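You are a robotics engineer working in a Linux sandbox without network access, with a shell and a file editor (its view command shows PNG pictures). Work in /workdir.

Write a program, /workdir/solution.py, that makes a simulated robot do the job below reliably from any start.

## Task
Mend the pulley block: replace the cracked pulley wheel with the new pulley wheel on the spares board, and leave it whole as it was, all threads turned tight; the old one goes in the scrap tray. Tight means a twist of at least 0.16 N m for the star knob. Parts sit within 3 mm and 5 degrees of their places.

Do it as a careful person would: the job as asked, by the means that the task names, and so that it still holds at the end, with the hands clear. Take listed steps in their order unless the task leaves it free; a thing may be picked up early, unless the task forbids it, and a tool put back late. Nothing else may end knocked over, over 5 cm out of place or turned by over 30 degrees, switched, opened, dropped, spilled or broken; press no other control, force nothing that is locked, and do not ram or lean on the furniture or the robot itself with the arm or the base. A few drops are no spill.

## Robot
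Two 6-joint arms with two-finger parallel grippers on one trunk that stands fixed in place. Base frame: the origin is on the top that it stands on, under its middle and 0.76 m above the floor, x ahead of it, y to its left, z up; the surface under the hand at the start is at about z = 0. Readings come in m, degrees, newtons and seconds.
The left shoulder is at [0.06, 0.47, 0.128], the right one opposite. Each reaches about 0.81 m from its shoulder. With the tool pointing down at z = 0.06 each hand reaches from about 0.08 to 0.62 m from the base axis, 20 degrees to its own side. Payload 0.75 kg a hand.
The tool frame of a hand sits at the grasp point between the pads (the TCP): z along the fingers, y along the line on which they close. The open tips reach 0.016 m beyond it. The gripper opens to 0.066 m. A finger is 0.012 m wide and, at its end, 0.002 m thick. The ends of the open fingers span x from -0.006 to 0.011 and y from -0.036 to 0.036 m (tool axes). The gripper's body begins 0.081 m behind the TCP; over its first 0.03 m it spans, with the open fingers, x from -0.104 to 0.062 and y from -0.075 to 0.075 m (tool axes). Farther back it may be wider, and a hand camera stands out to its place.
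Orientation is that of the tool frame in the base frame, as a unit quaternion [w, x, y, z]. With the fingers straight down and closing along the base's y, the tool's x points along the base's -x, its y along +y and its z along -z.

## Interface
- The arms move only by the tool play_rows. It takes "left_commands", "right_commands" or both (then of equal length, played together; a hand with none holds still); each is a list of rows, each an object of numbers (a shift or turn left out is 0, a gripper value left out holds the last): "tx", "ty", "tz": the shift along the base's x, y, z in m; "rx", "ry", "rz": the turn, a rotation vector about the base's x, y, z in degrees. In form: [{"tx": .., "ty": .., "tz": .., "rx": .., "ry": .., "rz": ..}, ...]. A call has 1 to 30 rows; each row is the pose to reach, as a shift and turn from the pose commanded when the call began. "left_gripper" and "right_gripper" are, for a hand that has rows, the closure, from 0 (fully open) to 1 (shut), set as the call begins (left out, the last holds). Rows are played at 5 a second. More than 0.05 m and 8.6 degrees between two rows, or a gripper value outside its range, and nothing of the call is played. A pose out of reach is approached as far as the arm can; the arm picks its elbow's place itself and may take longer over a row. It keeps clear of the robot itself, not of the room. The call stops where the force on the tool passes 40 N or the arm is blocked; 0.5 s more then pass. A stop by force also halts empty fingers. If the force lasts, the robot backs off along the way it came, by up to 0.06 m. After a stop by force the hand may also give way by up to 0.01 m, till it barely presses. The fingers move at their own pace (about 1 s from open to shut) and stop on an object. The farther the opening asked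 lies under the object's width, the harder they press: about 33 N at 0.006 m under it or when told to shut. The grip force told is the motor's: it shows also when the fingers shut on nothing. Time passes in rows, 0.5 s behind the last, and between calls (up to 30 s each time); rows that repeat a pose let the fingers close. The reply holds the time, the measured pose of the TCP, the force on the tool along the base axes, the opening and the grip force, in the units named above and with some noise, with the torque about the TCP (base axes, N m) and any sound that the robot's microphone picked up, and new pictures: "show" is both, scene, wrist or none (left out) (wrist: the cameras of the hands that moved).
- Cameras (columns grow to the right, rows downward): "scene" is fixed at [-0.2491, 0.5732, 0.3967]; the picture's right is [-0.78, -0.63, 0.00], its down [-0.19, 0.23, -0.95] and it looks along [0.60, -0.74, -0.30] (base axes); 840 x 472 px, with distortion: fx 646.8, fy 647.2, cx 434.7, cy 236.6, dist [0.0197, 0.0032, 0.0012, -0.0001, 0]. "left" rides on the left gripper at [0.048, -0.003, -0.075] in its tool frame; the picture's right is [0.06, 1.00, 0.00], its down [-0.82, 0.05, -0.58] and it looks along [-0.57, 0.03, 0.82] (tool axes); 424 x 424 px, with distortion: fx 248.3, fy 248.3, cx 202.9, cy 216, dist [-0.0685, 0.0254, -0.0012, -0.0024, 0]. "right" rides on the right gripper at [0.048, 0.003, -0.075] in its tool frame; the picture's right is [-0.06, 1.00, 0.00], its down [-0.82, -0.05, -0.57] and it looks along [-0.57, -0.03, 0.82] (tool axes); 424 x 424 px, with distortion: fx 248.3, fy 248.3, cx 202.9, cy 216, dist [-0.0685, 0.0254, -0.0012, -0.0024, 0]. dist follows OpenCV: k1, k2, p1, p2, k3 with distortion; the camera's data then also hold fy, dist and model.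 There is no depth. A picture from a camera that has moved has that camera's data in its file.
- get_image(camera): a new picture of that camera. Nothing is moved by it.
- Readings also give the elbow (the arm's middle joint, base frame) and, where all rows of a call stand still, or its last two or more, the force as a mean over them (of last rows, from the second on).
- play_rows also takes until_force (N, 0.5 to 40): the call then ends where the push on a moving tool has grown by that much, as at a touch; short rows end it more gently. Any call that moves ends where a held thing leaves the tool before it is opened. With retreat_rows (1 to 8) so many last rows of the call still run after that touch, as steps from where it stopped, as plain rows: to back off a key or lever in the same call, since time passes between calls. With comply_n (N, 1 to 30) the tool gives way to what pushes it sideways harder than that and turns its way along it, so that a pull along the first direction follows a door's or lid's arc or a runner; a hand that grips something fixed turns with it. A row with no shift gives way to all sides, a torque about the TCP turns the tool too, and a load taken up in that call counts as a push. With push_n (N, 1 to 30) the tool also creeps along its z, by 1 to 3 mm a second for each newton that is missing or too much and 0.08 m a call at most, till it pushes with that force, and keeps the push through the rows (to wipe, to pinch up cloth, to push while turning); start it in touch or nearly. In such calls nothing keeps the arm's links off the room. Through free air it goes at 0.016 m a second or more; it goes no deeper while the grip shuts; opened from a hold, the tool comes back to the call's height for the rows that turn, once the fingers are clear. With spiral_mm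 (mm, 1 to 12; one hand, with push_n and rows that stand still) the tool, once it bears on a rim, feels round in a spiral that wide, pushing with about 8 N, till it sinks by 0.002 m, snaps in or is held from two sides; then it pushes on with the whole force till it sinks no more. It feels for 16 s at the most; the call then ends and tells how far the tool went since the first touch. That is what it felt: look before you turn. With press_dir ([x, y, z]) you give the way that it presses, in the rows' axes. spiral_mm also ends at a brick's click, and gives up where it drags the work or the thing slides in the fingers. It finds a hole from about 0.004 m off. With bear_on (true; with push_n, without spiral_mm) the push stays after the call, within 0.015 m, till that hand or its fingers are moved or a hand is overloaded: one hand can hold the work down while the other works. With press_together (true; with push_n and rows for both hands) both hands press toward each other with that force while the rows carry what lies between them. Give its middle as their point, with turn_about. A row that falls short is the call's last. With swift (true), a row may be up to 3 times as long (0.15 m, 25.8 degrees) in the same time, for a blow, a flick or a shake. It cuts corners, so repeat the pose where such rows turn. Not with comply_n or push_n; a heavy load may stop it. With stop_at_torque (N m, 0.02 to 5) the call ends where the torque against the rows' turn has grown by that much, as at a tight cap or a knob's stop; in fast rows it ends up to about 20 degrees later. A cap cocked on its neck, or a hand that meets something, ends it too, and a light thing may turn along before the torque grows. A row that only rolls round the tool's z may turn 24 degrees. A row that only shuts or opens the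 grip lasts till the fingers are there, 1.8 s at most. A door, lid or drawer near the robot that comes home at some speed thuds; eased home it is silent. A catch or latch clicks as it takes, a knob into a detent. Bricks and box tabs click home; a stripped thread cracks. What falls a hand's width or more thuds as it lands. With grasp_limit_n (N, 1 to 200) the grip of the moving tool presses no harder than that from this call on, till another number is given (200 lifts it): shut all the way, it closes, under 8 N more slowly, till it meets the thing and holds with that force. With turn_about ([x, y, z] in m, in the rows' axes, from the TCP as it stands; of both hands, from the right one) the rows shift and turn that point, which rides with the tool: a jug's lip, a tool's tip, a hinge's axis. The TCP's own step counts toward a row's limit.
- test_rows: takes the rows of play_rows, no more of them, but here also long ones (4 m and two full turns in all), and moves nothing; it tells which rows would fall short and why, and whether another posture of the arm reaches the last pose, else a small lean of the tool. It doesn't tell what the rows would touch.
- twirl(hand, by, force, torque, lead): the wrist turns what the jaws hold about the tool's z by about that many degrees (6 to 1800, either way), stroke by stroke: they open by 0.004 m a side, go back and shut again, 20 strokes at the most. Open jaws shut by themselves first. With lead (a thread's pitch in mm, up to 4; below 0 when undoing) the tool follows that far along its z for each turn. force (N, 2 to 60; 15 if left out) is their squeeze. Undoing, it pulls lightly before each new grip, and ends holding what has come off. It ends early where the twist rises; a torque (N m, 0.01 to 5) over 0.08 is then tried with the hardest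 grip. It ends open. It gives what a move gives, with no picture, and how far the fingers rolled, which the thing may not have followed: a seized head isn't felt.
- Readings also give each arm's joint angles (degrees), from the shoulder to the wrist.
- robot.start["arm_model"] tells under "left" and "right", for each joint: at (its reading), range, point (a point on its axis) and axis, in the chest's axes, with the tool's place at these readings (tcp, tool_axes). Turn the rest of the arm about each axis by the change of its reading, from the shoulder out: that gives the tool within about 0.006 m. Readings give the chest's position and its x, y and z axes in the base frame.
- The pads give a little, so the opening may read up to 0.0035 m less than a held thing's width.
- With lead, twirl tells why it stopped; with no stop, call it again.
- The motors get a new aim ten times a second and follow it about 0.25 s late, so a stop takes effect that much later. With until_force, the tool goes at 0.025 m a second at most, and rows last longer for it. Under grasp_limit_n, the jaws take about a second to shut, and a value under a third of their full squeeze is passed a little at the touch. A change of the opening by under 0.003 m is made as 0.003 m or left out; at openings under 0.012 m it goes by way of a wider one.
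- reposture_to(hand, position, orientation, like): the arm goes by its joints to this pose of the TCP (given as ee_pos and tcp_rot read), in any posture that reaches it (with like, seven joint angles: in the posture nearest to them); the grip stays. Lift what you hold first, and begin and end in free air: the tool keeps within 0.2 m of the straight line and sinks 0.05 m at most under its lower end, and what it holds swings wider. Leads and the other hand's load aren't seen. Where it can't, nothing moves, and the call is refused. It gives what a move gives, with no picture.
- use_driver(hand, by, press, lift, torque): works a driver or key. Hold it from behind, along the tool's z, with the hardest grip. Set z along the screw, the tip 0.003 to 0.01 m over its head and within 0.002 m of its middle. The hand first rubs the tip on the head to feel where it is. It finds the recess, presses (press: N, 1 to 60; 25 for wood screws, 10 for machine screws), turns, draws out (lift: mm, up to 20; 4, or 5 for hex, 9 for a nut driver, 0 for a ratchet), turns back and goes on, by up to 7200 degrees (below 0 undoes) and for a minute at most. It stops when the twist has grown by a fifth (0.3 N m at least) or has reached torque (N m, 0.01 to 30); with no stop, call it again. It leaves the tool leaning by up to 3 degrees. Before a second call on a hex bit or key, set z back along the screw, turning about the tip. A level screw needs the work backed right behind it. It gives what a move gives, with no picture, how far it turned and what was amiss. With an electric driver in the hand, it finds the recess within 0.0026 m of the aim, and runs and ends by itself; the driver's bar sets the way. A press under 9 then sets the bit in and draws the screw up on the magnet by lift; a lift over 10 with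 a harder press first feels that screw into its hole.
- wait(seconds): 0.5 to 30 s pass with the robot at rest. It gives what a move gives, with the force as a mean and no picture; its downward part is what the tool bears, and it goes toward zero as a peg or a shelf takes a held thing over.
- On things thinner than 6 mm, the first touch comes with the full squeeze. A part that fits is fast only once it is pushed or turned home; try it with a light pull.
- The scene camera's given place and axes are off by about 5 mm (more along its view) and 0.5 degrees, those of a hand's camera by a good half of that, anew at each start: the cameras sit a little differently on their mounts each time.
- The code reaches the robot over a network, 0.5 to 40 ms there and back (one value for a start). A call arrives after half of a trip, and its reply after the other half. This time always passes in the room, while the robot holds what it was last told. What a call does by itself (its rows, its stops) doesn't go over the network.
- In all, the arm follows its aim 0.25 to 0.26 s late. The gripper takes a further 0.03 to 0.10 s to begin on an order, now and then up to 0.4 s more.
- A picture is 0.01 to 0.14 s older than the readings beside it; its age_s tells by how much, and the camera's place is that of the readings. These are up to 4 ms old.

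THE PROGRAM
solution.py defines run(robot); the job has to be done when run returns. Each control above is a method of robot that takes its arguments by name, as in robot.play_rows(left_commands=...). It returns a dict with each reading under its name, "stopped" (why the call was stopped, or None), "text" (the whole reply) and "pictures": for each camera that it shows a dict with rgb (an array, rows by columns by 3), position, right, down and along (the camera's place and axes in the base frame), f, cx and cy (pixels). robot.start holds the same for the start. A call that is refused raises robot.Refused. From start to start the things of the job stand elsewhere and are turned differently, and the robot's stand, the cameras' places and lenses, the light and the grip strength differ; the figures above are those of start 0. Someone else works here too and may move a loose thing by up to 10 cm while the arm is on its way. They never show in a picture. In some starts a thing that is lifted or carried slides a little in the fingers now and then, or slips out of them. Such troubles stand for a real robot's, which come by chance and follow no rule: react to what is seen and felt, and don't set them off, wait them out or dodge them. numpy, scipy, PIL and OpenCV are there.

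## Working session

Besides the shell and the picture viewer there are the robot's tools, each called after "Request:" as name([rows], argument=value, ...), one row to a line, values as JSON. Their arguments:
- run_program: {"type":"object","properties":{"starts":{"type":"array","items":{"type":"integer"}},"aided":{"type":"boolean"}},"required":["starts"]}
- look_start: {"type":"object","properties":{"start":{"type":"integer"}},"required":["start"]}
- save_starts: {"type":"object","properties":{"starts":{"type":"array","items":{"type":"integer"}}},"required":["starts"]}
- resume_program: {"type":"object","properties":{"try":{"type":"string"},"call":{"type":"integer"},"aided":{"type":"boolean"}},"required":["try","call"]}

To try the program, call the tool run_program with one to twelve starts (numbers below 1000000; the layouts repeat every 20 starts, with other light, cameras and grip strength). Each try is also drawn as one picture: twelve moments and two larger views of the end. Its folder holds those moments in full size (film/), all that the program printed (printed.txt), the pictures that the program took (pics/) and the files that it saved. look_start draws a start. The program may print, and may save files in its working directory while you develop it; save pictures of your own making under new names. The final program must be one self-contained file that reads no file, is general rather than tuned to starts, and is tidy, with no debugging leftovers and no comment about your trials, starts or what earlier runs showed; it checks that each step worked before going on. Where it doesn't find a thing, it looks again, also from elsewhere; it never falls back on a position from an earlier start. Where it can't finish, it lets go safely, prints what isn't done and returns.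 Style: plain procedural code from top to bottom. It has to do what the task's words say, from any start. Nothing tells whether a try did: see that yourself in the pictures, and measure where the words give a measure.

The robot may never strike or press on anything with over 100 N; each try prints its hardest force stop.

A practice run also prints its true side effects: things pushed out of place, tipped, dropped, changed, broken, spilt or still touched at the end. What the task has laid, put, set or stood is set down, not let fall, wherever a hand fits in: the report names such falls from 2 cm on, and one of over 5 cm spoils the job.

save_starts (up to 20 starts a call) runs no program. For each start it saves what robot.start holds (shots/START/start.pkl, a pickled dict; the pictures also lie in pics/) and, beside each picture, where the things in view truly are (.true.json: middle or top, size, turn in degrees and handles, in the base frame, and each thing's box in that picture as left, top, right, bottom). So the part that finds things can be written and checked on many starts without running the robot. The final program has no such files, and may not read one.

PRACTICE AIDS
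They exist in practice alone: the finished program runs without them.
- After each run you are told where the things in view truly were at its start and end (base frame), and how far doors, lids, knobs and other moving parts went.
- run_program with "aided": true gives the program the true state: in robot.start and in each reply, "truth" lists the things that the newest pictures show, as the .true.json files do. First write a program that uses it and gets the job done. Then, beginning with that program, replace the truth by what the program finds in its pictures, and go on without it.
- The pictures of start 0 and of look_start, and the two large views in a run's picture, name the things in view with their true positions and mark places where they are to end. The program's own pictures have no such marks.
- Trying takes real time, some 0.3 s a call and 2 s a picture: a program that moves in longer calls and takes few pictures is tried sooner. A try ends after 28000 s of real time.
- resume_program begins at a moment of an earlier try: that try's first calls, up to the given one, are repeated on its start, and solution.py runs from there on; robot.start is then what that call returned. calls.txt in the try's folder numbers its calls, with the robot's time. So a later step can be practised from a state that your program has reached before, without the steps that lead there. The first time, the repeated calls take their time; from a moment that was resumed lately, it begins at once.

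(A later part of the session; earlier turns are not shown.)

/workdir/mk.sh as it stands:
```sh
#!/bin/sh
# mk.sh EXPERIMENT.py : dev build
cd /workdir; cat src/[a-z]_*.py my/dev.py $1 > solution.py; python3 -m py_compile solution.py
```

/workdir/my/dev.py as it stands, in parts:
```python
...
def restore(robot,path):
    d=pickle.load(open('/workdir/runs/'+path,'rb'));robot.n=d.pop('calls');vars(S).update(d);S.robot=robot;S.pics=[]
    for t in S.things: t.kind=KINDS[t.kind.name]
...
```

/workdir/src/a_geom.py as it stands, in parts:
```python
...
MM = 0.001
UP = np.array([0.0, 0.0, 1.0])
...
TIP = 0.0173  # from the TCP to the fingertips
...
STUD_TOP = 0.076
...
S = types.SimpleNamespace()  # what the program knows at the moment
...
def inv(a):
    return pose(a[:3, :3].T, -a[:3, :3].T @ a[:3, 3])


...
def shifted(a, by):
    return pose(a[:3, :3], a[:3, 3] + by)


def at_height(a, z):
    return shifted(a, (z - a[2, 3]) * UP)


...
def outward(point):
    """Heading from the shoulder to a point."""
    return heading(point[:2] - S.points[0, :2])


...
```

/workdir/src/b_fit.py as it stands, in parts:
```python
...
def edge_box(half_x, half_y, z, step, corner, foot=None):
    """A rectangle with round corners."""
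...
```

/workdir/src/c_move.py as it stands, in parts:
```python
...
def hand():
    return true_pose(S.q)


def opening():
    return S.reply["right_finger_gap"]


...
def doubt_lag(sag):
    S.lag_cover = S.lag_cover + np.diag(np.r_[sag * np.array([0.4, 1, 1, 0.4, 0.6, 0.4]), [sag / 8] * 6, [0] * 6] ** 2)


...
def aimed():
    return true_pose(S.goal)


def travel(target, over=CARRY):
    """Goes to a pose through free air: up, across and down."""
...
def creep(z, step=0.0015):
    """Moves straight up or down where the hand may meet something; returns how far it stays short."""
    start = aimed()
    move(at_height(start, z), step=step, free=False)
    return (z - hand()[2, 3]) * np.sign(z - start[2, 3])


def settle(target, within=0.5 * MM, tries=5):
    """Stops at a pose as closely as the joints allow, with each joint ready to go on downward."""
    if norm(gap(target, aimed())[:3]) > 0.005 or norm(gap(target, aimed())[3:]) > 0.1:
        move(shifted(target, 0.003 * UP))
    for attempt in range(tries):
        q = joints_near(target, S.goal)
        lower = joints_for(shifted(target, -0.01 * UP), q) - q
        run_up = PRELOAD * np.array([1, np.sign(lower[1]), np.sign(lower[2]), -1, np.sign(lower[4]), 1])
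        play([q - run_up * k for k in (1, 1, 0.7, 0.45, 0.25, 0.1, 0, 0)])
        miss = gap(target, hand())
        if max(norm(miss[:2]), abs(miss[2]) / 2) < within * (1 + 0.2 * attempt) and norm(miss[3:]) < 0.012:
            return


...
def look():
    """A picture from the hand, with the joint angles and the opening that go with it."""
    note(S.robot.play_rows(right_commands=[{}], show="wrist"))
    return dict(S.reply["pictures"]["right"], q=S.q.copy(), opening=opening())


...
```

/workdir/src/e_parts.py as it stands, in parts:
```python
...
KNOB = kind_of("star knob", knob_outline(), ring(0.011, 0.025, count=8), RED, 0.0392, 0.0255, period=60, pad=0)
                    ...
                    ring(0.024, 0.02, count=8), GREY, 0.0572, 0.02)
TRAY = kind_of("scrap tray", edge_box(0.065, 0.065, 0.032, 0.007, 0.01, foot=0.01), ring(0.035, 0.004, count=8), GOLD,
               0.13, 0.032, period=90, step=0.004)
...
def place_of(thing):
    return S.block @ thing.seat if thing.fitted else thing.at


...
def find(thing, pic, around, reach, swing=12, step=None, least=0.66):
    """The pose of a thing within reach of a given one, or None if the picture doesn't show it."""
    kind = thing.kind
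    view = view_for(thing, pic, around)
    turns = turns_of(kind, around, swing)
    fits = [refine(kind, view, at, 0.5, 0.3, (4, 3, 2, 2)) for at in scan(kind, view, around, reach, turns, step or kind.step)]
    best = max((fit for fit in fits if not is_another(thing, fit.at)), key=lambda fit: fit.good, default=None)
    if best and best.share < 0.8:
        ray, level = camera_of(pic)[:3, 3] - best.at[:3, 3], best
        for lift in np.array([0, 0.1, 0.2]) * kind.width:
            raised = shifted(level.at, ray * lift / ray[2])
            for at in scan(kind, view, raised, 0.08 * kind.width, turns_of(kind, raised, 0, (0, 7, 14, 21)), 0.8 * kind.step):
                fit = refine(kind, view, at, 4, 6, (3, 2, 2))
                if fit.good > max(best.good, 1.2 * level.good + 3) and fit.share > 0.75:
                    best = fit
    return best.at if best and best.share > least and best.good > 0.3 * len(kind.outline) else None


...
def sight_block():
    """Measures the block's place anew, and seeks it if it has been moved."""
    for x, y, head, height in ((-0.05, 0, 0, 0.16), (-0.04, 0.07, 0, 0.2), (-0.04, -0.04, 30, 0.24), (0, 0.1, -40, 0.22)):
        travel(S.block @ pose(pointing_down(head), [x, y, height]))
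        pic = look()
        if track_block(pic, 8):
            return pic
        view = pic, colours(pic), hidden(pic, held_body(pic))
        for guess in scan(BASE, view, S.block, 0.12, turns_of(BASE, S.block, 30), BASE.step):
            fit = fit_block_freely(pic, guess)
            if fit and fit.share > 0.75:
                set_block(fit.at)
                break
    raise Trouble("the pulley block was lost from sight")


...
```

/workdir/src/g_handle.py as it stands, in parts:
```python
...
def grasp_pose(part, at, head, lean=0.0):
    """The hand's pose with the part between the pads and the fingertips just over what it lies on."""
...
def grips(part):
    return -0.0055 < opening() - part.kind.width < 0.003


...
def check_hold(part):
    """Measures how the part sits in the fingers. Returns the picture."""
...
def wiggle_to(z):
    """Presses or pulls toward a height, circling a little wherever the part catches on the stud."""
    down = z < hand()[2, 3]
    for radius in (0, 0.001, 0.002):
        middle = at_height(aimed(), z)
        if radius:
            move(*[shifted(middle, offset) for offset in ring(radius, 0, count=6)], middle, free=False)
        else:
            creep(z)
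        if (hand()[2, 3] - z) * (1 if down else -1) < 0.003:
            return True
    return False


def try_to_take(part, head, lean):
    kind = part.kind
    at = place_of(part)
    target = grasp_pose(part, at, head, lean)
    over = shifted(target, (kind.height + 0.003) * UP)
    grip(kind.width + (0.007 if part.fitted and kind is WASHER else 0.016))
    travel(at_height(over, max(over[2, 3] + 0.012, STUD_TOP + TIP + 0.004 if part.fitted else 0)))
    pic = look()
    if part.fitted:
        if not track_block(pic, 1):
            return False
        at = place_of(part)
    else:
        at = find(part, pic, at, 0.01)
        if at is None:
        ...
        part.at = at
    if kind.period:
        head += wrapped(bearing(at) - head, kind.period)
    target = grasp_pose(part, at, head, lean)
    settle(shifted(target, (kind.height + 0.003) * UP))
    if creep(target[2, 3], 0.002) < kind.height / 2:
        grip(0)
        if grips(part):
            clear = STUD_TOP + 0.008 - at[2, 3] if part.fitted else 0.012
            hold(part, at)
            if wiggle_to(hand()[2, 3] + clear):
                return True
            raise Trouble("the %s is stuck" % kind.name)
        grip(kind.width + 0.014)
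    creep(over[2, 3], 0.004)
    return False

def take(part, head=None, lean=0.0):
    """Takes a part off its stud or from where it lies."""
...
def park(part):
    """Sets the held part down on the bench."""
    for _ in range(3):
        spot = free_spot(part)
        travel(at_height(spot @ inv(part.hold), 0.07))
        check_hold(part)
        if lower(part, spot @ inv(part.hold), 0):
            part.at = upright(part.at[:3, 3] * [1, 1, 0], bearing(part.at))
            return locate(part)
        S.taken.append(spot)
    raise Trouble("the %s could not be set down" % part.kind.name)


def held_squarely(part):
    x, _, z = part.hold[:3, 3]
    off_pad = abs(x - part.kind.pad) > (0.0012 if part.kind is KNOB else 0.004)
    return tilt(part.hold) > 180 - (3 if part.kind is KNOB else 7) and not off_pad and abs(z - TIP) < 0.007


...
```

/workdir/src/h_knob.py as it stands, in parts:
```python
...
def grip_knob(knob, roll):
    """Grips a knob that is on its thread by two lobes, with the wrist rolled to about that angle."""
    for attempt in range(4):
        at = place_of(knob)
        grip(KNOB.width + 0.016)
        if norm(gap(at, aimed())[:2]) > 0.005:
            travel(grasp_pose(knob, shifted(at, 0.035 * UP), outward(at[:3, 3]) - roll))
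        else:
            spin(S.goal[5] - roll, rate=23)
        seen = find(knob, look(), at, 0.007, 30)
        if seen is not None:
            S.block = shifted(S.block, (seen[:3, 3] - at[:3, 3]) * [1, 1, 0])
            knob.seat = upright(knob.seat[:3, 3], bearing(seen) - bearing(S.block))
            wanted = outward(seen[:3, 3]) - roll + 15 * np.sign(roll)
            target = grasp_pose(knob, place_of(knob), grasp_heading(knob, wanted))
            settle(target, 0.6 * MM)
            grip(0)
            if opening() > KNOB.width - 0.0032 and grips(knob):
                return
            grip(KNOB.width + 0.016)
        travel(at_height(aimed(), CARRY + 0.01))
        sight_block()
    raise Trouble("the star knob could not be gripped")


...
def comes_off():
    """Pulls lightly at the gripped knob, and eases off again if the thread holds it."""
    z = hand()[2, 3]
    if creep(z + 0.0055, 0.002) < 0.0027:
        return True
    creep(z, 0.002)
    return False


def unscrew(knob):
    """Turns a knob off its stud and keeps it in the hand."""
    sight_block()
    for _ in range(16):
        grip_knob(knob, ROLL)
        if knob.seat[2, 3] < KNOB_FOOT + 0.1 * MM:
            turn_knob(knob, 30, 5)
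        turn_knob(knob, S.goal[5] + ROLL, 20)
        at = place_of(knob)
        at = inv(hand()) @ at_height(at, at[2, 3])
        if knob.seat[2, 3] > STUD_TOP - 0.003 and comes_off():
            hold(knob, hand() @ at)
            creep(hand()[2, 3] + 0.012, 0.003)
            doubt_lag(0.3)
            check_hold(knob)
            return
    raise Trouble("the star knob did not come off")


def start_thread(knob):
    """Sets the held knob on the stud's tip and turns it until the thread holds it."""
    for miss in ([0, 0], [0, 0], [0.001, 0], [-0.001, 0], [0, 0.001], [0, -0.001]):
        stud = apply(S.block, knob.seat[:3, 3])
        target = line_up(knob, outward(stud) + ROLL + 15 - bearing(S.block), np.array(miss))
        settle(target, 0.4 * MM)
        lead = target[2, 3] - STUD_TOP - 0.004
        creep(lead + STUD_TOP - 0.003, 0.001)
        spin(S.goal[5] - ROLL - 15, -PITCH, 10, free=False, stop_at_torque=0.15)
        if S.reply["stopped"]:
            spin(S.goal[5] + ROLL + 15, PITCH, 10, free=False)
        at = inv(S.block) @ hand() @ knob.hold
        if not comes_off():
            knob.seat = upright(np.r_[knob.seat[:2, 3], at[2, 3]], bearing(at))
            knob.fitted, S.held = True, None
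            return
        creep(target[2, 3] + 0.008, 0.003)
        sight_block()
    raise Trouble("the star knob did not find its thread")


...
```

```bash
cd /workdir && python3 - <<'E'
def sub(p,a,b):
    s=open(p).read();assert a in s,(p,a);open(p,'w').write(s.replace(a,b))
sub('src/e_parts.py',"edge_box(0.065, 0.065, 0.032, 0.007, 0.01, foot=0.01)","edge_box(0.0625, 0.0625, 0.032, 0.007, 0.011, foot=0)")
sub('src/e_parts.py',"    if best and best.share < 0.8:","    if best and best.share < 0.8 and kind is not TRAY:")
sub('src/c_move.py','''def settle(target,''','''def measure_drag():
    """The force that the joints' friction alone shows while the hand rises here."""
    creep(aimed()[2, 3] + 0.012, 0.002)
    S.drag = -S.reply["right_ft_force"][2]


def held_back():
    """Whether something holds the rising hand back."""
    return -S.reply["right_ft_force"][2] > S.drag + 6.5


def settle(target,''')
sub('src/g_handle.py','''        if (hand()[2, 3] - z) * (1 if down else -1) < 0.003:
''','''        if hand()[2, 3] < z + 0.003 if down else not held_back() and hand()[2, 3] > z - 0.008:
''')
sub('src/g_handle.py',"clear = STUD_TOP + 0.008 - at[2, 3] if part.fitted else 0.012","clear = STUD_TOP + 0.012 - at[2, 3] if part.fitted else 0.016")
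sub('src/g_handle.py','''    pic = look()
    if part.fitted:
        if not track_block''','''    measure_drag()
    pic = look()
    if part.fitted:
        if not track_block''')
sub('src/g_handle.py',"travel(at_height(over, max(over[2, 3] + 0.012, STUD_TOP + TIP + 0.004 if part.fitted else 0)))","travel(at_height(over, max(over[2, 3] + 0.004, STUD_TOP + TIP + 0.004 if part.fitted else 0)))")
sub('src/g_handle.py','''            doubt_lag(0.3)
            check_hold(part)
            return
''','''            return doubt_lag(0.3)
''')
sub('src/g_handle.py','''    for _ in range(3):
        if not held_squarely(part):
            park(part)
            take(part)
''','''    for _ in range(3):
        check_hold(part)
        if held_squarely(part):
            return
        park(part)
        take(part)
''')
sub('src/h_knob.py','''    z = hand()[2, 3]
    if creep(z + 0.0055, 0.002) < 0.0027:
        return True
    creep(z, 0.002)
    return False
''','''    start, z = aimed()[2, 3], hand()[2, 3]
    for pull in (0.004, 0.006, 0.008, 0.01, 0.013):
        creep(z + pull, 0.002)
        if held_back():
            break
        if hand()[2, 3] > z + 0.0035:
            return True
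    creep(start, 0.002)
    return False
''')
sub('src/h_knob.py',"if opening() > KNOB.width - 0.0032 and grips(knob):","if grips(knob):")
sub('src/h_knob.py','''outward(at[:3, 3]) - roll))
        else:''','''outward(at[:3, 3]) - roll))
            measure_drag()
        else:''')
sub('src/h_knob.py',"travel(grasp_pose(knob, shifted(at, 0.035 * UP)","travel(grasp_pose(knob, shifted(at, 0.03 * UP)")
sub('src/h_knob.py','''        at = place_of(knob)
        at = inv(hand()) @ at_height(at, at[2, 3])
''','''        at = inv(hand()) @ place_of(knob)
''')
sub('src/h_knob.py','''            doubt_lag(0.3)
            check_hold(knob)
            return
''','''            return doubt_lag(0.3)
''')
sub('src/h_knob.py','''        settle(target, 0.4 * MM)
        lead''','''        measure_drag()
        settle(target, 0.4 * MM)
        lead''')
E
cat > my/r.sh <<'E'
#!/bin/sh
# r.sh RUN CALL : dev build that resumes the job at a checkpoint
cd /workdir; cat > my/res.py <<F
def experiment(robot):
    restore(robot,'$1/ck_$2.pkl');S.drag=getattr(S,'drag',7.5)
    *stack, old, new, tray = S.things
    steps=[(take_off,p) for p in stack]+[(throw_out,old,tray)]+[(put_on,p) for p in [new]+stack[::-1]]
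    for f,*a in steps[$3:]: f(*a)
    travel(at_height(aimed(), 0.22))
F
./mk.sh my/res.py
E
chmod +x my/r.sh; my/r.sh 011_start2 248 4; ls runs/011_start2; sed -n 246,250p runs/011_start2/calls.txt | cut -c1-200
```

```text
calls.txt
ck_108.pkl
ck_208.pkl
ck_228.pkl
ck_248.pkl
ck_37.pkl
film
film.png
log.pkl
pics
printed.txt
solution.py
246 514.1 s play_rows
247 516.5 s play_rows
248 517.2 s play_rows
249 519.5 s play_rows
250 520.3 s play_rows
```

Request:
resume_program(try="011_start2", call=248, aided=true)

```text
start 2: the program ran to its end; ended at 1460 s after 495 calls; force stops 0; side effects: none; picture: runs/012_start2/film.png
truly, at the start (base frame, m): pulley bracket middle [0.19, -0.08, 0.038], turned -93.0 degrees; pulley wheel middle [0.193, -0.03, 0.031], turned -93.0 degrees; nylon washer middle [0.193, -0.03, 0.062], turned -93.0 degrees; brass spacer middle [0.188, -0.13, 0.046], turned -93.0 degrees; pulley wheel middle [0.299, -0.332, 0.018], turned 107.0 degrees; nylon washer middle [0.188, -0.13, 0.062], turned -93.0 degrees; cover plate middle [0.19, -0.08, 0.054], turned -93.0 degrees; star knob middle [0.193, -0.03, 0.079], turned -93.0 degrees; star knob middle [0.188, -0.13, 0.079], turned -93.0 degrees; cracked pulley wheel middle [0.188, -0.13, 0.031], turned -93.0 degrees; scrap top [0.2, 0.132, 0.004], turned -101.0 degrees; pulley block leaflet middle [0.506, -0.012, 0.133], turned -110.0 degrees; scrap tray middle [0.2, 0.132, 0.016], turned -101.0 degrees; spares board middle [0.319, -0.392, 0.011], turned -75.0 degrees
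truly, at the end (base frame, m): pulley bracket middle [0.186, -0.086, 0.038], turned -93.0 degrees; pulley wheel middle [0.189, -0.036, 0.031], turned -93.0 degrees; nylon washer middle [0.189, -0.036, 0.062], turned -93.0 degrees; pulley wheel middle [0.183, -0.136, 0.031], turned 82.0 degrees; nylon washer middle [0.183, -0.136, 0.062], turned -93.0 degrees; cover plate middle [0.185, -0.085, 0.054], turned -93.0 degrees; star knob middle [0.189, -0.036, 0.079], turned 92.0 degrees; star knob middle [0.183, -0.136, 0.079], turned 142.0 degrees; cracked pulley wheel middle [0.206, 0.127, 0.014], turned -104.0 degrees; scrap top [0.203, 0.131, 0.004], turned -101.0 degrees; tee shirt middle [0.486, 0.36, 0.022], its own corners (two of the hem, then the upper outer ends) [[0.741, 0.246, 0.003], [0.741, 0.408, 0.009], [0.396, 0.455, 0.035], [0.385, 0.253, 0.046]], the middle of its top edge [0.265, 0.364, 0.008], 34% lying open; scrap tray middle [0.203, 0.131, 0.016], turned -101.0 degrees; spares board middle [0.319, -0.392, 0.011], turned -75.0 degrees; pulley block leaflet middle [0.506, -0.012, 0.133], turned -110.0 degrees; shorts middle [0.489, 0.559, 0.01], its own corners (two of the hem, then the upper outer ends) [[0.227, 0.656, 0.002], [0.277, 0.425, 0.002], [0.742, 0.488, 0.014], [0.687, 0.686, 0.002]], the middle of its top edge [0.722, 0.569, 0.006], 49% lying open; sports vest middle [0.47, 0.657, 0.037], its own corners (two of the hem, then the upper outer ends) [[0.264, 0.697, 0.002], [0.693, 0.634, 0.009], [0.564, 0.665, 0.041], [0.338, 0.698, 0.04]], the middle of its top edge [0.446, 0.671, 0.072], 30% lying open
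rip_knob(star knob, -150)
   704 grip(0.0552) -> None hand [-50.    0.6  85.3] h-171 z[-0.1 -0.1] q7 150 gap 55.5 F[-1.0, 0.1, 3.6] M[-0.01, 0.03, 0.04]
   706 find(star knob, pic, <[ 189.2 -134.3   66.7] y-84 t0.0>, 0.007, 30) -> <[ 189.2 -134.3   66.9] y-84 t0.0> 70 0.92 true-est [-5.2 -1.7 -0.7] yaw -174.0 tilt 0
   709 settle(<[ 189.2 -134.3   86. ] y36 t180.0>, 0.0006) -> None hand [-50.2  -0.3  86.5] h129 z[0.1 0.1] q7 -151 gap 55.5 F[1.9, 2.6, 5.4] M[-0.23, 0.17, -0.04]
   710 grip(0) -> None hand [-50.    0.4  85.4] h129 z[-0.1 -0.1] q7 -151 gap 36.4 F[1.5, 3.7, 10.2] M[-0.17, 0.24, -0.03]
    711 STOPPED stopped in row 6 (right hand): the torque grew by the amount asked; the commanded pose is now the measured one
  711 turn_knob(star knob, -300.6, 7) -> -35.08 hand [-50.1   0.4  85.1] h94 z[-0.2 -0.3] q7 -115 gap 36.4 F[0.3, 2.7, 2.4] M[-0.07, 0.03, -0.27]
  715 twist_felt() -> -0.184 hand [-50.1   0.4  85.1] h95 z[-0.2 -0.3] q7 -116 gap 36.4 F[0.4, 2.6, 1.0] M[-0.18, 0.02, -0.2]
  716 turn_knob(star knob, -3, 3) -> -1.101 hand [-50.1   0.5  85.1] h93 z[-0.1 -0.2] q7 -115 gap 36.4 F[2.0, 4.5, -5.5] M[-0.19, 0.16, 0.28]
  720 twist_felt() -> 0.2538 hand [-50.1   0.5  85.1] h93 z[-0.1 -0.3] q7 -114 gap 36.4 F[1.5, 3.5, -5.8] M[-0.31, 0.17, 0.25]
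  721 turn_knob(star knob, -3, 3) -> -2.716 hand [-50.1   0.5  85.1] h90 z[-0.1 -0.2] q7 -112 gap 36.4 F[1.4, 4.2, -9.0] M[-0.23, 0.12, 0.3]
  725 twist_felt() -> 0.2708 hand [-50.1   0.5  85.1] h90 z[-0.1 -0.2] q7 -112 gap 36.4 F[1.3, 2.6, -8.7] M[-0.13, 0.11, 0.27]
  726 turn_knob(star knob, -3, 3) -> -2.714 hand [-50.1   0.5  85.1] h88 z[-0.1 -0.3] q7 -109 gap 36.4 F[1.8, 3.2, -5.3] M[-0.35, 0.15, 0.32]
  730 twist_felt() -> 0.2914 hand [-50.1   0.5  85.1] h87 z[-0.1 -0.2] q7 -109 gap 36.4 F[1.9, 3.3, -5.6] M[-0.27, 0.13, 0.29]
  731 turn_knob(star knob, -3, 3) -> -2.906 hand [-50.1   0.5  85.1] h85 z[ 0.  -0.3] q7 -106 gap 36.4 F[1.8, 3.6, -6.1] M[-0.28, 0.17, 0.33]
  735 twist_felt() -> 0.2789 hand [-50.2   0.5  85. ] h84 z[ 0.  -0.4] q7 -105 gap 36.4 F[1.6, 2.5, -5.8] M[-0.27, 0.18, 0.27]
  736 turn_knob(star knob, -3, 3) -> -2.169 hand [-50.    1.   84.9] h83 z[-0.1 -0.7] q7 -103 gap 36.4 F[1.6, 2.8, -6.0] M[-0.19, 0.14, 0.54]
  740 twist_felt() -> 0.5414 hand [-50.1   1.   84.9] h82 z[-0.1 -0.7] q7 -103 gap 36.4 F[0.9, 3.2, -6.7] M[-0.3, 0.11, 0.53]
 741 grip(0.0552) -> None hand [-50.1   1.   84.9] h82 z[-0.1 -0.7] q7 -103 gap 55.4 F[1.1, 3.2, 0.5] M[-0.16, 0.02, 0.03]
calls 743 real 600 sim 1459.8
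```

```bash
cd /workdir && cut -c1-185 runs/012_start2/printed.txt | grep -v -E '^ +[0-9]+ (grip\(|> (sight|locate|try_to|lower|line_up|grip_knob))' | sed -n '20,150p'
```

```text
   275 track_block(pic, 1) -> True <[193.  -81.3   0. ] y87 t0.0> true ([0.188, -0.082, 0.038], -93.0, 0)
   277 settle(<[ 190.6 -128.3   72.3] y-93 t180.0>) -> None hand [-47.1  -0.2  72.6] h0 z[ 0.1 -0.1] q7 -21 gap 36.2 F[0.8, 1.9, 5.2] M[-0.03, 0.06, -0.05]
   278 creep(0.0603, 0.002) -> 0.0001985 hand [-46.9  -0.6  60.5] h0 z[-0.1 -0.2] q7 -21 gap 36.2 F[0.9, 2.5, 5.3] M[-0.2, 0.14, -0.02]
   281 creep(0.1064) -> 0.001772 hand [-47.5   0.2 104.6] h0 z[-0.2 -0.1] q7 -21 gap 18.4 F[0.3, -1.1, -7.5] M[0.29, -0.09, 0.0]
 281 > park(spacer)
  281 free_spot(spacer) -> <[  35. -160.    0.] y87 t0.0> 
   283 find(spacer, pic, <[  35.3 -160.2   52.5] y87 t0.2>, 0.008, 6) -> <[  35.4 -160.1   52.4] y87 t0.2> 36 0.86 true-est [-5.4 -0.9  0.1] yaw -93.0 tilt 0
  283 check_hold(spacer) -> pic <[ 2.5 -0.1 18.5] y-180 t179.8>
   285 creep(0.01697, 0.002) -> 0.001278 hand [-84.6 154.7  18.2] h0 z[-0.3  0. ] q7 4 gap 18.4 F[-1.1, 1.2, 13.4] M[-0.36, -0.13, 0.01]
   287 creep(0.02974, 0.004) -> 0.001997 hand [-85.4 154.5  27.7] h0 z[-0.1  0.1] q7 4 gap 27.4 F[0.3, -0.7, -8.8] M[0.27, 0.05, 0.0]
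   289 find(spacer, pic, <[  34.1 -160.5   -0. ] y87 t0.0>, 0.02, 12) -> <[  33.7 -160.2   -0. ] y87 t0.0> 40 0.77 true-est [-4.7 -1.7  0.5] yaw -93.0 tilt 0
289 > throw_out(cracked wheel, scrap tray)
 289 > take(cracked wheel, 87.05, 15)
   291 track_block(pic, 8) -> True <[193.  -81.3   0. ] y87 t0.0> true ([0.188, -0.082, 0.038], -93.0, 0)
   294 creep(0.1093, 0.002) -> 0.0001974 hand [-50.6   0.3 109.1] h-0 z[14.6  0.2] q7 -28 gap 66.0 F[-1.3, 0.1, -8.3] M[0.21, -0.13, -0.04]
   295 track_block(pic, 1) -> True <[193.1 -81.    0. ] y87 t0.0> true ([0.188, -0.082, 0.038], -93.0, 0)
   298 settle(<[ 190.6 -130.7   64.8] y-93 t165.0>) -> None hand [-50.2   0.4  64.2] h-0 z[14.7 -0. ] q7 -29 gap 66.0 F[0.7, -1.2, 3.2] M[0.12, 0.01, 0.02]
   299 creep(0.04178, 0.002) -> -0.0004758 hand [-48.9   0.3  41.3] h0 z[14.5  0. ] q7 -30 gap 66.0 F[0.9, 1.1, 5.0] M[-0.26, 0.04, 0.04]
   302 creep(0.1074) -> 0.0004248 hand [-49.5   0.9 107. ] h0 z[14.7  0.3] q7 -28 gap 55.0 F[0.8, -0.3, -8.3] M[0.27, -0.06, -0.04]
 302 > scrap(cracked wheel, scrap tray)
   304 find(cracked wheel, pic, <[199.7 118.7 100.3] y77 t0.6>, 0.008, 6) -> <[199.7 118.3 100.3] y77 t0.5> 69 0.85 true-est [-3.7 -0.4 -0.3] yaw -103.0 tilt 1
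  304 check_hold(cracked wheel) -> pic <[ 6.3 -0.1 18.4] y-180 t165.1>
  304 find(scrap tray, pic, <[204.6 136.1  -9.8] y-11 t3.4>, 0.02) -> <[211.1 142.4 -10.3] y-10 t3.4> 30 0.61 true-est [-11.2  -9.5  10.4] yaw -101.0 tilt 0
   306 creep(0.02199, 0.002) -> 0.001298 hand [210.7  -4.4  23.3] h-11 z[14.8 -2.7] q7 -3 gap 55.0 F[0.7, 4.2, 7.8] M[-0.4, 0.04, -0.04]
   308 creep(0.04687, 0.004) -> 0.004918 hand [210.   -4.8  42. ] h-11 z[14.1 -2.8] q7 -3 gap 64.0 F[-1.7, -3.1, -7.1] M[0.27, -0.08, -0.03]
   310 find(cracked wheel, pic, <[207.9 128.    4. ] y0 t0.0>, 0.02, 12) -> <[210.5 127.4   3.9] y-0 t0.0> 89 0.93 true-est [-4.5 -0.4  0.1] yaw -104.0 tilt 0
310 > put_on(new wheel)
 310 > take(new wheel, 114.2, -10)
   312 find(new wheel, pic, <[ 306.8 -333.5    8. ] y1 t18.0>, 0.02, 12) -> <[ 306.7 -333.5    7.9] y1 t18.1> 101 0.94 true-est [-7.  -1.5  0.6] yaw 107.0 tilt 18
   315 creep(0.06626, 0.002) -> -0.003442 hand [-236.9 -124.9   69.7] h27 z[-8.4 -5.1] q7 -73 gap 64.0 F[0.1, -1.4, -7.5] M[0.11, -0.18, 0.04]
   316 find(new wheel, pic, <[ 306.7 -333.5    7.9] y1 t18.1>, 0.01) -> <[ 306.6 -333.5    8.2] y1 t18.1> 95 0.88 true-est [-6.8 -1.5  0.3] yaw 107.0 tilt 18
   320 settle(<[ 303.8 -326.2   50.6] y-66 t170.0>) -> None hand [-239.1 -122.8   50. ] h27 z[-8.9 -4.5] q7 -73 gap 64.0 F[0.5, 0.0, 4.2] M[0.09, -0.02, -0.01]
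   321 creep(0.02761, 0.002) -> 0.000417 hand [-238.5 -123.4   28. ] h28 z[-8.8 -4.7] q7 -72 gap 64.0 F[1.7, 2.4, 5.6] M[-0.17, 0.22, -0.08]
   323 creep(0.04384) -> -0.002695 hand [-236.2 -125.8   46.5] h27 z[-8.4 -5. ] q7 -73 gap 56.3 F[-0.3, 0.3, -8.7] M[0.14, -0.22, 0.07]
  324 find(new wheel, pic, <[ 310.2 -330.8   27.2] y114 t17.7>, 0.008, 6) -> <[ 310.4 -330.3   27.4] y114 t17.4> 81 0.82 true-est [-6.6 -0.6  0.1] yaw 108.0 tilt 17
 324 check_hold(new wheel) -> pic <[ 4.4  0.2 20.5] y-180 t171.7>
 324 > park(new wheel)
  324 free_spot(new wheel) -> <[ 165. -265.    0.] y87 t0.0> 
   326 find(new wheel, pic, <[ 164.9 -265.6   49.9] y87 t0.4>, 0.008, 6) -> <[ 164.9 -265.6   50. ] y87 t0.4> 80 0.81 true-est [-5.9 -1.5  0. ] yaw 81.0 tilt 1
  326 check_hold(new wheel) -> pic <[ 4.3  0.1 20.4] y-180 t172.0>
   328 creep(0.01931, 0.002) -> 0.00123 hand [-183.    18.8   20.5] h1 z[ 7.5 -3.1] q7 -28 gap 56.3 F[0.9, -2.1, 17.1] M[-0.45, 0.44, 0.1]
   330 creep(0.04425, 0.004) -> -0.003361 hand [-179.8   17.6   47.6] h0 z[ 8.2 -3.3] q7 -28 gap 65.3 F[-0.1, 1.4, -9.8] M[0.23, -0.13, 0.03]
   332 find(new wheel, pic, <[ 166.1 -264.5   -0. ] y87 t0.0>, 0.02, 12) -> <[ 165.6 -264.1   -0.2] y87 t0.0> 108 1.00 true-est [-5.6 -0.9  0.2] yaw 81.0 tilt 0
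 332 > take(new wheel)
   334 find(new wheel, pic, <[ 165.6 -264.1   -0.2] y87 t0.0>, 0.02, 12) -> <[ 166.2 -264.2   -0.5] y87 t0.0> 108 1.00 true-est [-6.2 -0.8  0.5] yaw 81.0 tilt 0
   337 creep(0.0583, 0.002) -> 5.349e-05 hand [-181.3   17.5   58.2] h0 z[-0.1  0.2] q7 -28 gap 65.3 F[1.1, 0.5, -9.3] M[0.16, -0.17, 0.04]
   338 find(new wheel, pic, <[ 166.2 -264.2   -0.5] y87 t0.0>, 0.01) -> <[ 166.  -264.3   -0.6] y87 t0.0> 98 0.91 true-est [-6.  -0.7  0.6] yaw 81.0 tilt 0
   342 settle(<[ 166.1 -261.3   42.3] y-93 t180.0>) -> None hand [-181.4   17.6   42.7] h0 z[ 0. -0.] q7 -28 gap 65.3 F[1.0, 0.9, 5.5] M[-0.21, 0.17, -0.03]
   343 creep(0.0193, 0.002) -> 7.092e-05 hand [-182.    18.9   19.4] h0 z[-0.1 -0.1] q7 -27 gap 65.3 F[0.8, 1.6, 6.6] M[-0.18, 0.15, -0.06]
   345 creep(0.03507) -> 0.001476 hand [-179.8   18.1   33.6] h0 z[-0.2  0. ] q7 -27 gap 55.9 F[0.0, -0.1, -8.9] M[0.25, -0.06, 0.0]
  346 find(new wheel, pic, <[ 166.  -261.7   14.2] y87 t0.1>, 0.008, 6) -> <[ 166.3 -261.9   14.2] y87 t0.0> 77 0.79 true-est [-6.3 -1.1  0.8] yaw 82.0 tilt 0
 346 check_hold(new wheel) -> pic <[ 2.5 -0.3 19.7] y-180 t179.9>
  348 track_block(pic, 8) -> True <[193.1 -81.1   0. ] y87 t0.0> true ([0.188, -0.082, 0.038], -93.0, 0)
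 348 > fit_on(new wheel)
    350 find(new wheel, pic, <[ 190.  -131.1   86.8] y87 t0.2>, 0.008, 6) -> <[ 189.9 -131.1   86.8] y87 t0.2> 73 0.74 true-est [-4.9 -0.9  0.2] yaw 82.0 tilt 0
   350 check_hold(new wheel) -> pic <[ 2.4 -0.2 19.7] y-180 t179.8>
   350 track_block(pic, 1) -> True <[193.2 -81.4   0. ] y87 t0.0> true ([0.188, -0.082, 0.038], -93.0, 0)
  354 settle(<[ 190.7 -128.8   99.7] y-93 t179.8>) -> None hand [-47.   -0.1  99.5] h-0 z[-0.   0.3] q7 -21 gap 56.1 F[1.5, 3.0, 3.5] M[-0.21, 0.16, -0.01]
  355 creep(0.08969) -> 0.001589 hand [-47.3   0.3  91.3] h-0 z[0.1 0.2] q7 -21 gap 56.1 F[0.7, 2.6, 3.9] M[-0.22, 0.12, 0.0]
  356 creep(0.07569) -> 0.001215 hand [-47.9   0.4  76.9] h-0 z[0.1 0.2] q7 -21 gap 56.1 F[1.9, 1.8, 4.6] M[-0.25, 0.18, -0.03]
  357 creep(0.03949) -> 0.001413 hand [-46.9   0.4  40.9] h-0 z[0.1 0.1] q7 -21 gap 56.1 F[0.4, 2.5, 4.2] M[-0.25, 0.18, -0.05]
  359 creep(0.06399, 0.004) -> 0.002413 hand [-46.2  -0.2  61.6] h-0 z[-0.3 -0.1] q7 -21 gap 65.1 F[-1.6, -1.0, -7.6] M[0.22, -0.15, 0.02]
359 > put_on(spacer)
 359 > take(spacer, None, 0)
   361 find(spacer, pic, <[  33.7 -160.2   -0. ] y87 t0.0>, 0.02, 12) -> <[  34.1 -160.2   -0. ] y87 t0.1> 40 0.77 true-est [-5.1 -1.8  0.5] yaw -93.0 tilt 0
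   364 creep(0.0473, 0.002) -> 0.0001918 hand [-83.9 155.8  47.1] h0 z[0.  0.1] q7 4 gap 36.2 F[0.4, -0.9, -8.0] M[0.23, 0.01, -0.01]
   365 find(spacer, pic, <[  34.1 -160.2   -0. ] y87 t0.1>, 0.01) -> <[  33.8 -160.6   -0.3] y87 t0.0> 43 0.83 true-est [-4.8 -1.4  0.8] yaw -93.0 tilt 0
   371 settle(<[  34.  -157.6   31.3] y-93 t180.0>) -> None hand [-84.4 155.   31.6] h0 z[ 0.1 -0.2] q7 4 gap 36.2 F[-0.6, 2.5, 4.4] M[-0.26, 0.05, -0.03]
   372 creep(0.0193, 0.002) -> 0.0006919 hand [-84.1 156.1  20. ] h0 z[ 0.1 -0.2] q7 5 gap 36.2 F[-0.1, 2.3, 5.7] M[-0.29, 0.05, -0.05]
   374 creep(0.03476) -> 0.00157 hand [-83.6 156.2  33.2] h0 z[ 0.1 -0.2] q7 5 gap 18.4 F[-1.5, -0.2, -7.6] M[0.25, 0.01, 0.0]
  375 find(spacer, pic, <[  33.  -159.4   14.5] y87 t0.2>, 0.008, 6) -> <[  33.1 -159.1   14.3] y87 t0.2> 37 0.88 true-est [-4.1 -0.8  0.2] yaw -93.0 tilt 0
 375 check_hold(spacer) -> pic <[ 2.3 -0.1 19.2] y-180 t179.7>
  377 track_block(pic, 8) -> True <[193.  -80.8   0. ] y87 t0.0> true ([0.188, -0.082, 0.038], -93.0, 0)
 377 > fit_on(spacer)
    379 find(spacer, pic, <[ 189.3 -130.3   86.9] y87 t0.2>, 0.008, 6) -> <[ 189.3 -130.3   87. ] y87 t0.2> 32 0.76 true-est [-5.4 -1.7  0.5] yaw -93.0 tilt 0
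   379 check_hold(spacer) -> pic <[ 2.3 -0.1 19.1] y-180 t179.7>
   379 track_block(pic, 1) -> True <[193.1 -81.2   0. ] y87 t0.0> true ([0.188, -0.082, 0.038], -93.0, 0)
  383 settle(<[ 190.6 -128.7   99.1] y-93 t179.7>) -> None hand [-47.3  -0.   98.8] h-0 z[-0.2 -0.2] q7 -21 gap 18.4 F[1.4, 1.4, 3.2] M[0.13, 0.01, 0.0]
  384 creep(0.08908) -> 0.001555 hand [-47.9   0.4  90.6] h-0 z[-0.3 -0.2] q7 -21 gap 18.4 F[1.4, 2.5, 5.1] M[-0.22, 0.17, -0.02]
  385 creep(0.07508) -> 0.001081 hand [-47.1   0.1  76.2] h0 z[-0.3 -0.2] q7 -21 gap 18.4 F[0.9, 2.3, 5.1] M[-0.21, 0.16, -0.04]
  386 creep(0.05888) -> 0.0014 hand [-47.4   0.1  60.3] h-0 z[-0.2 -0.3] q7 -21 gap 18.4 F[0.7, -1.1, 9.7] M[-0.21, 0.15, -0.01]
  388 creep(0.07148, 0.004) -> 0.002076 hand [-47.3   0.3  69.4] h-0 z[-0.6 -0.3] q7 -21 gap 27.4 F[-0.2, -1.5, -7.6] M[0.26, -0.03, -0.04]
388 > put_on(cover plate)
 388 > take(cover plate, None, 0)
   390 find(cover plate, pic, <[ -25.3 -171.4   -0.3] y87 t0.0>, 0.02, 12) -> <[ -25.2 -170.9   -0.4] y87 t0.0> 112 1.00 true-est [-4.8 -1.1  0.4] yaw -93.0 tilt 0
   393 creep(0.04629, 0.002) -> 0.001127 hand [-96.5 213.   45.2] h0 z[-0.1 -0.1] q7 15 gap 50.4 F[-0.3, -1.3, -8.1] M[0.26, 0.05, 0.01]
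   394 find(cover plate, pic, <[ -25.2 -170.9   -0.4] y87 t0.0>, 0.01) -> <[ -25.6 -170.9   -0.7] y87 t0.1> 85 0.90 true-est [-4.4 -1.1  0.7] yaw -93.0 tilt 0
   397 settle(<[ -25.4 -167.9   30.3] y-93 t180.0>) -> None hand [-97.3 213.9  30.3] h0 z[ 0.  -0.2] q7 16 gap 50.4 F[1.9, -1.3, 3.1] M[0.25, 0.11, -0.02]
   398 creep(0.0193, 0.002) -> -0.0006433 hand [-97.5 215.   18.7] h0 z[-0.1 -0.3] q7 16 gap 50.4 F[0.4, 2.3, 5.2] M[-0.25, -0.06, -0.07]
   400 creep(0.03386) -> 0.002023 hand [-96.6 215.4  31.8] h0 z[-0.4 -0.3] q7 16 gap 33.1 F[0.5, -1.8, -10.0] M[0.28, 0.05, 0.02]
  401 find(cover plate, pic, <[ -26.8 -169.4   13.6] y87 t0.4>, 0.008, 6) -> <[ -26.8 -169.3   13.6] y87 t0.1> 78 0.89 true-est [-4.2 -1.7  0.4] yaw -93.0 tilt 0
 401 check_hold(cover plate) -> pic <[ 2.3 -0.  18.6] y-180 t179.6>
  403 track_block(pic, 8) -> False <[193.1 -81.2   0. ] y87 t0.0> true ([0.188, -0.082, 0.038], -93.0, 0)
  405 track_block(pic, 8) -> False <[193.1 -81.2   0. ] y87 t0.0> true ([0.188, -0.082, 0.038], -93.0, 0)
  407 track_block(pic, 8) -> False <[193.1 -81.2   0. ] y87 t0.0> true ([0.188, -0.082, 0.038], -93.0, 0)
  409 track_block(pic, 8) -> True <[193.2 -80.9   0. ] y87 t0.0> true ([0.188, -0.082, 0.038], -93.0, 0)
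 409 > fit_on(cover plate)
    411 find(cover plate, pic, <[192.7 -81.   86.5] y87 t0.3>, 0.008, 6) -> <[192.7 -81.4  86.8] y87 t0.1> 72 0.83 true-est [-4.7 -1.6  0.2] yaw -93.0 tilt 1
   411 check_hold(cover plate) -> pic <[ 2.7 -0.1 18.3] y-180 t179.4>
   411 track_block(pic, 1) -> True <[192.9 -80.9   0. ] y87 t0.0> true ([0.188, -0.082, 0.038], -93.0, 0)
  413 settle(<[192.9 -78.   98.3] y-93 t179.4>) -> None hand [ 3.1  0.6 98.9] h0 z[-0.5 -0. ] q7 -19 gap 33.1 F[2.0, 1.8, 4.0] M[-0.1, 0.09, 0.01]
  414 creep(0.08828) -> 0.0002466 hand [ 3.3  1.7 88.5] h0 z[-0.6 -0.1] q7 -19 gap 33.1 F[1.2, 1.6, 3.8] M[-0.2, 0.17, 0.0]
  415 creep(0.07428) -> 7.972e-05 hand [ 3.3  0.7 74.4] h0 z[-0.6 -0.3] q7 -19 gap 33.1 F[1.8, 2.1, 4.4] M[-0.29, 0.08, 0.01]
  416 creep(0.06708) -> 0.001052 hand [ 3.5  0.9 68.1] h0 z[-0.6 -0.3] q7 -19 gap 33.1 F[2.0, 5.6, 11.6] M[-0.37, 0.13, -0.03]
  418 creep(0.07942, 0.004) -> 0.001754 hand [ 4.3  1.4 77.7] h0 z[-0.7 -0.3] q7 -19 gap 42.1 F[-0.6, -0.5, -6.5] M[0.23, -0.15, 0.02]
418 > put_on(washer)
 418 > take(washer, None, 0)
   420 find(washer, pic, <[ 290.5 -158.8   -0.1] y87 t0.0>, 0.02, 12) -> <[ 290.7 -158.9   -0.2] y87 t0.0> 53 0.88 true-est [-5.6 -1.1  0.2] yaw -93.0 tilt 0
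   423 creep(0.0463, 0.002) -> -6.877e-05 hand [ -69.  -102.5   46.4] h-0 z[0.2 0.2] q7 -37 gap 39.1 F[-0.1, -2.0, -7.9] M[0.28, -0.14, -0.02]
   424 find(washer, pic, <[ 290.7 -158.9   -0.2] y87 t0.0>, 0.01) -> <[ 290.7 -159.1   -0.1] y87 t0.0> 51 0.85 true-est [-5.7 -0.9  0.1] yaw -93.0 tilt 0
   428 settle(<[ 290.9 -156.1   30.3] y-93 t180.0>) -> None hand [ -69.7 -101.9   29.3] h0 z[-0.  -0.1] q7 -37 gap 39.1 F[-0.6, -1.1, 2.9] M[0.11, -0.02, -0.02]
   429 creep(0.0193, 0.002) -> 0.0003931 hand [ -69.5 -101.4   19.7] h0 z[-0.  -0.1] q7 -37 gap 39.1 F[2.2, 2.5, 5.1] M[-0.21, 0.13, 0.03]
   431 creep(0.03478) -> -2.938e-05 hand [ -69.3 -101.4   34.8] h0 z[ 0.2 -0.1] q7 -37 gap 22.3 F[0.4, -0.4, -7.3] M[0.22, -0.12, -0.01]
  432 find(washer, pic, <[ 290.7 -158.2   16.2] y87 t0.4>, 0.008, 6) -> <[ 290.7 -158.2   16.4] y87 t0.4> 33 0.73 true-est [-5.7 -0.8 -0.4] yaw -93.0 tilt 0
 432 check_hold(washer) -> pic <[ 3.1 -0.1 18.7] y180 t179.8>
  434 track_block(pic, 8) -> True <[193.  -81.2   0. ] y87 t0.0> true ([0.188, -0.082, 0.038], -93.0, 0)
 434 > fit_on(washer)
    436 find(washer, pic, <[195.4 -32.1  86.4] y87 t0.4>, 0.008, 6) -> <[195.4 -32.3  86.4] y87 t0.3> 32 0.71 true-est [-5.3 -0.7  0.6] yaw -93.0 tilt 0
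   436 check_hold(washer) -> pic <[ 3.2 -0.  18.7] y-180 t179.8>
   436 track_block(pic, 1) -> True <[193.3 -81.3   0. ] y87 t0.0> true ([0.188, -0.082, 0.038], -93.0, 0)
  441 settle(<[195.8 -28.   98.7] y-93 t179.8>) -> None hand [53.3 -0.  98.7] h-0 z[-0.2 -0.2] q7 -17 gap 22.3 F[1.9, 1.4, 4.3] M[-0.06, 0.09, -0.01]
  442 creep(0.0887) -> -1.592e-05 hand [53.   0.8 88.7] h0 z[-0.3 -0.3] q7 -17 gap 22.3 F[1.1, 3.3, 5.4] M[-0.24, 0.14, 0.01]
  443 creep(0.0755) -> 0.001246 hand [53.5  0.7 76.7] h-0 z[-0.3 -0.1] q7 -17 gap 22.3 F[0.8, 1.7, 7.7] M[-0.25, 0.03, -0.01]
  445 creep(0.08712, 0.004) -> 0.00229 hand [53.8  1.  84.8] h-0 z[-0.8  0. ] q7 -17 gap 31.3 F[0.0, -2.3, -6.5] M[0.3, -0.06, -0.02]
445 > put_on(washer)
 445 > take(washer, None, 0)
   447 find(washer, pic, <[ 295.7 -110.2   -0.1] y87 t0.0>, 0.02, 12) -> <[ 295.8 -110.3   -0.1] y87 t0.0> 52 0.87 true-est [-5.8 -0.7  0.1] yaw -93.0 tilt 0
   450 creep(0.0463, 0.002) -> 0.000687 hand [ -21.4 -102.9   45.6] h0 z[0. 0.] q7 -34 gap 39.3 F[-2.2, -1.0, -8.4] M[0.18, -0.18, -0.04]
   451 find(washer, pic, <[ 295.8 -110.3   -0.1] y87 t0.0>, 0.01) -> <[ 295.3 -110.1   -0.1] y87 t0.0> 54 0.90 true-est [-5.3 -0.9  0.1] yaw -93.0 tilt 0
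   455 settle(<[ 295.5 -107.1   30.3] y-93 t180.0>) -> None hand [ -20.5 -103.7   30.8] h-0 z[ 0.1 -0.2] q7 -33 gap 39.3 F[2.2, 0.6, 4.1] M[0.01, 0.1, 0.03]
   456 creep(0.0193, 0.002) -> -0.0001294 hand [ -20.4 -103.1   19.2] h-0 z[-0.2 -0.1] q7 -33 gap 39.3 F[2.6, 1.8, 4.0] M[-0.22, 0.19, 0.01]
```

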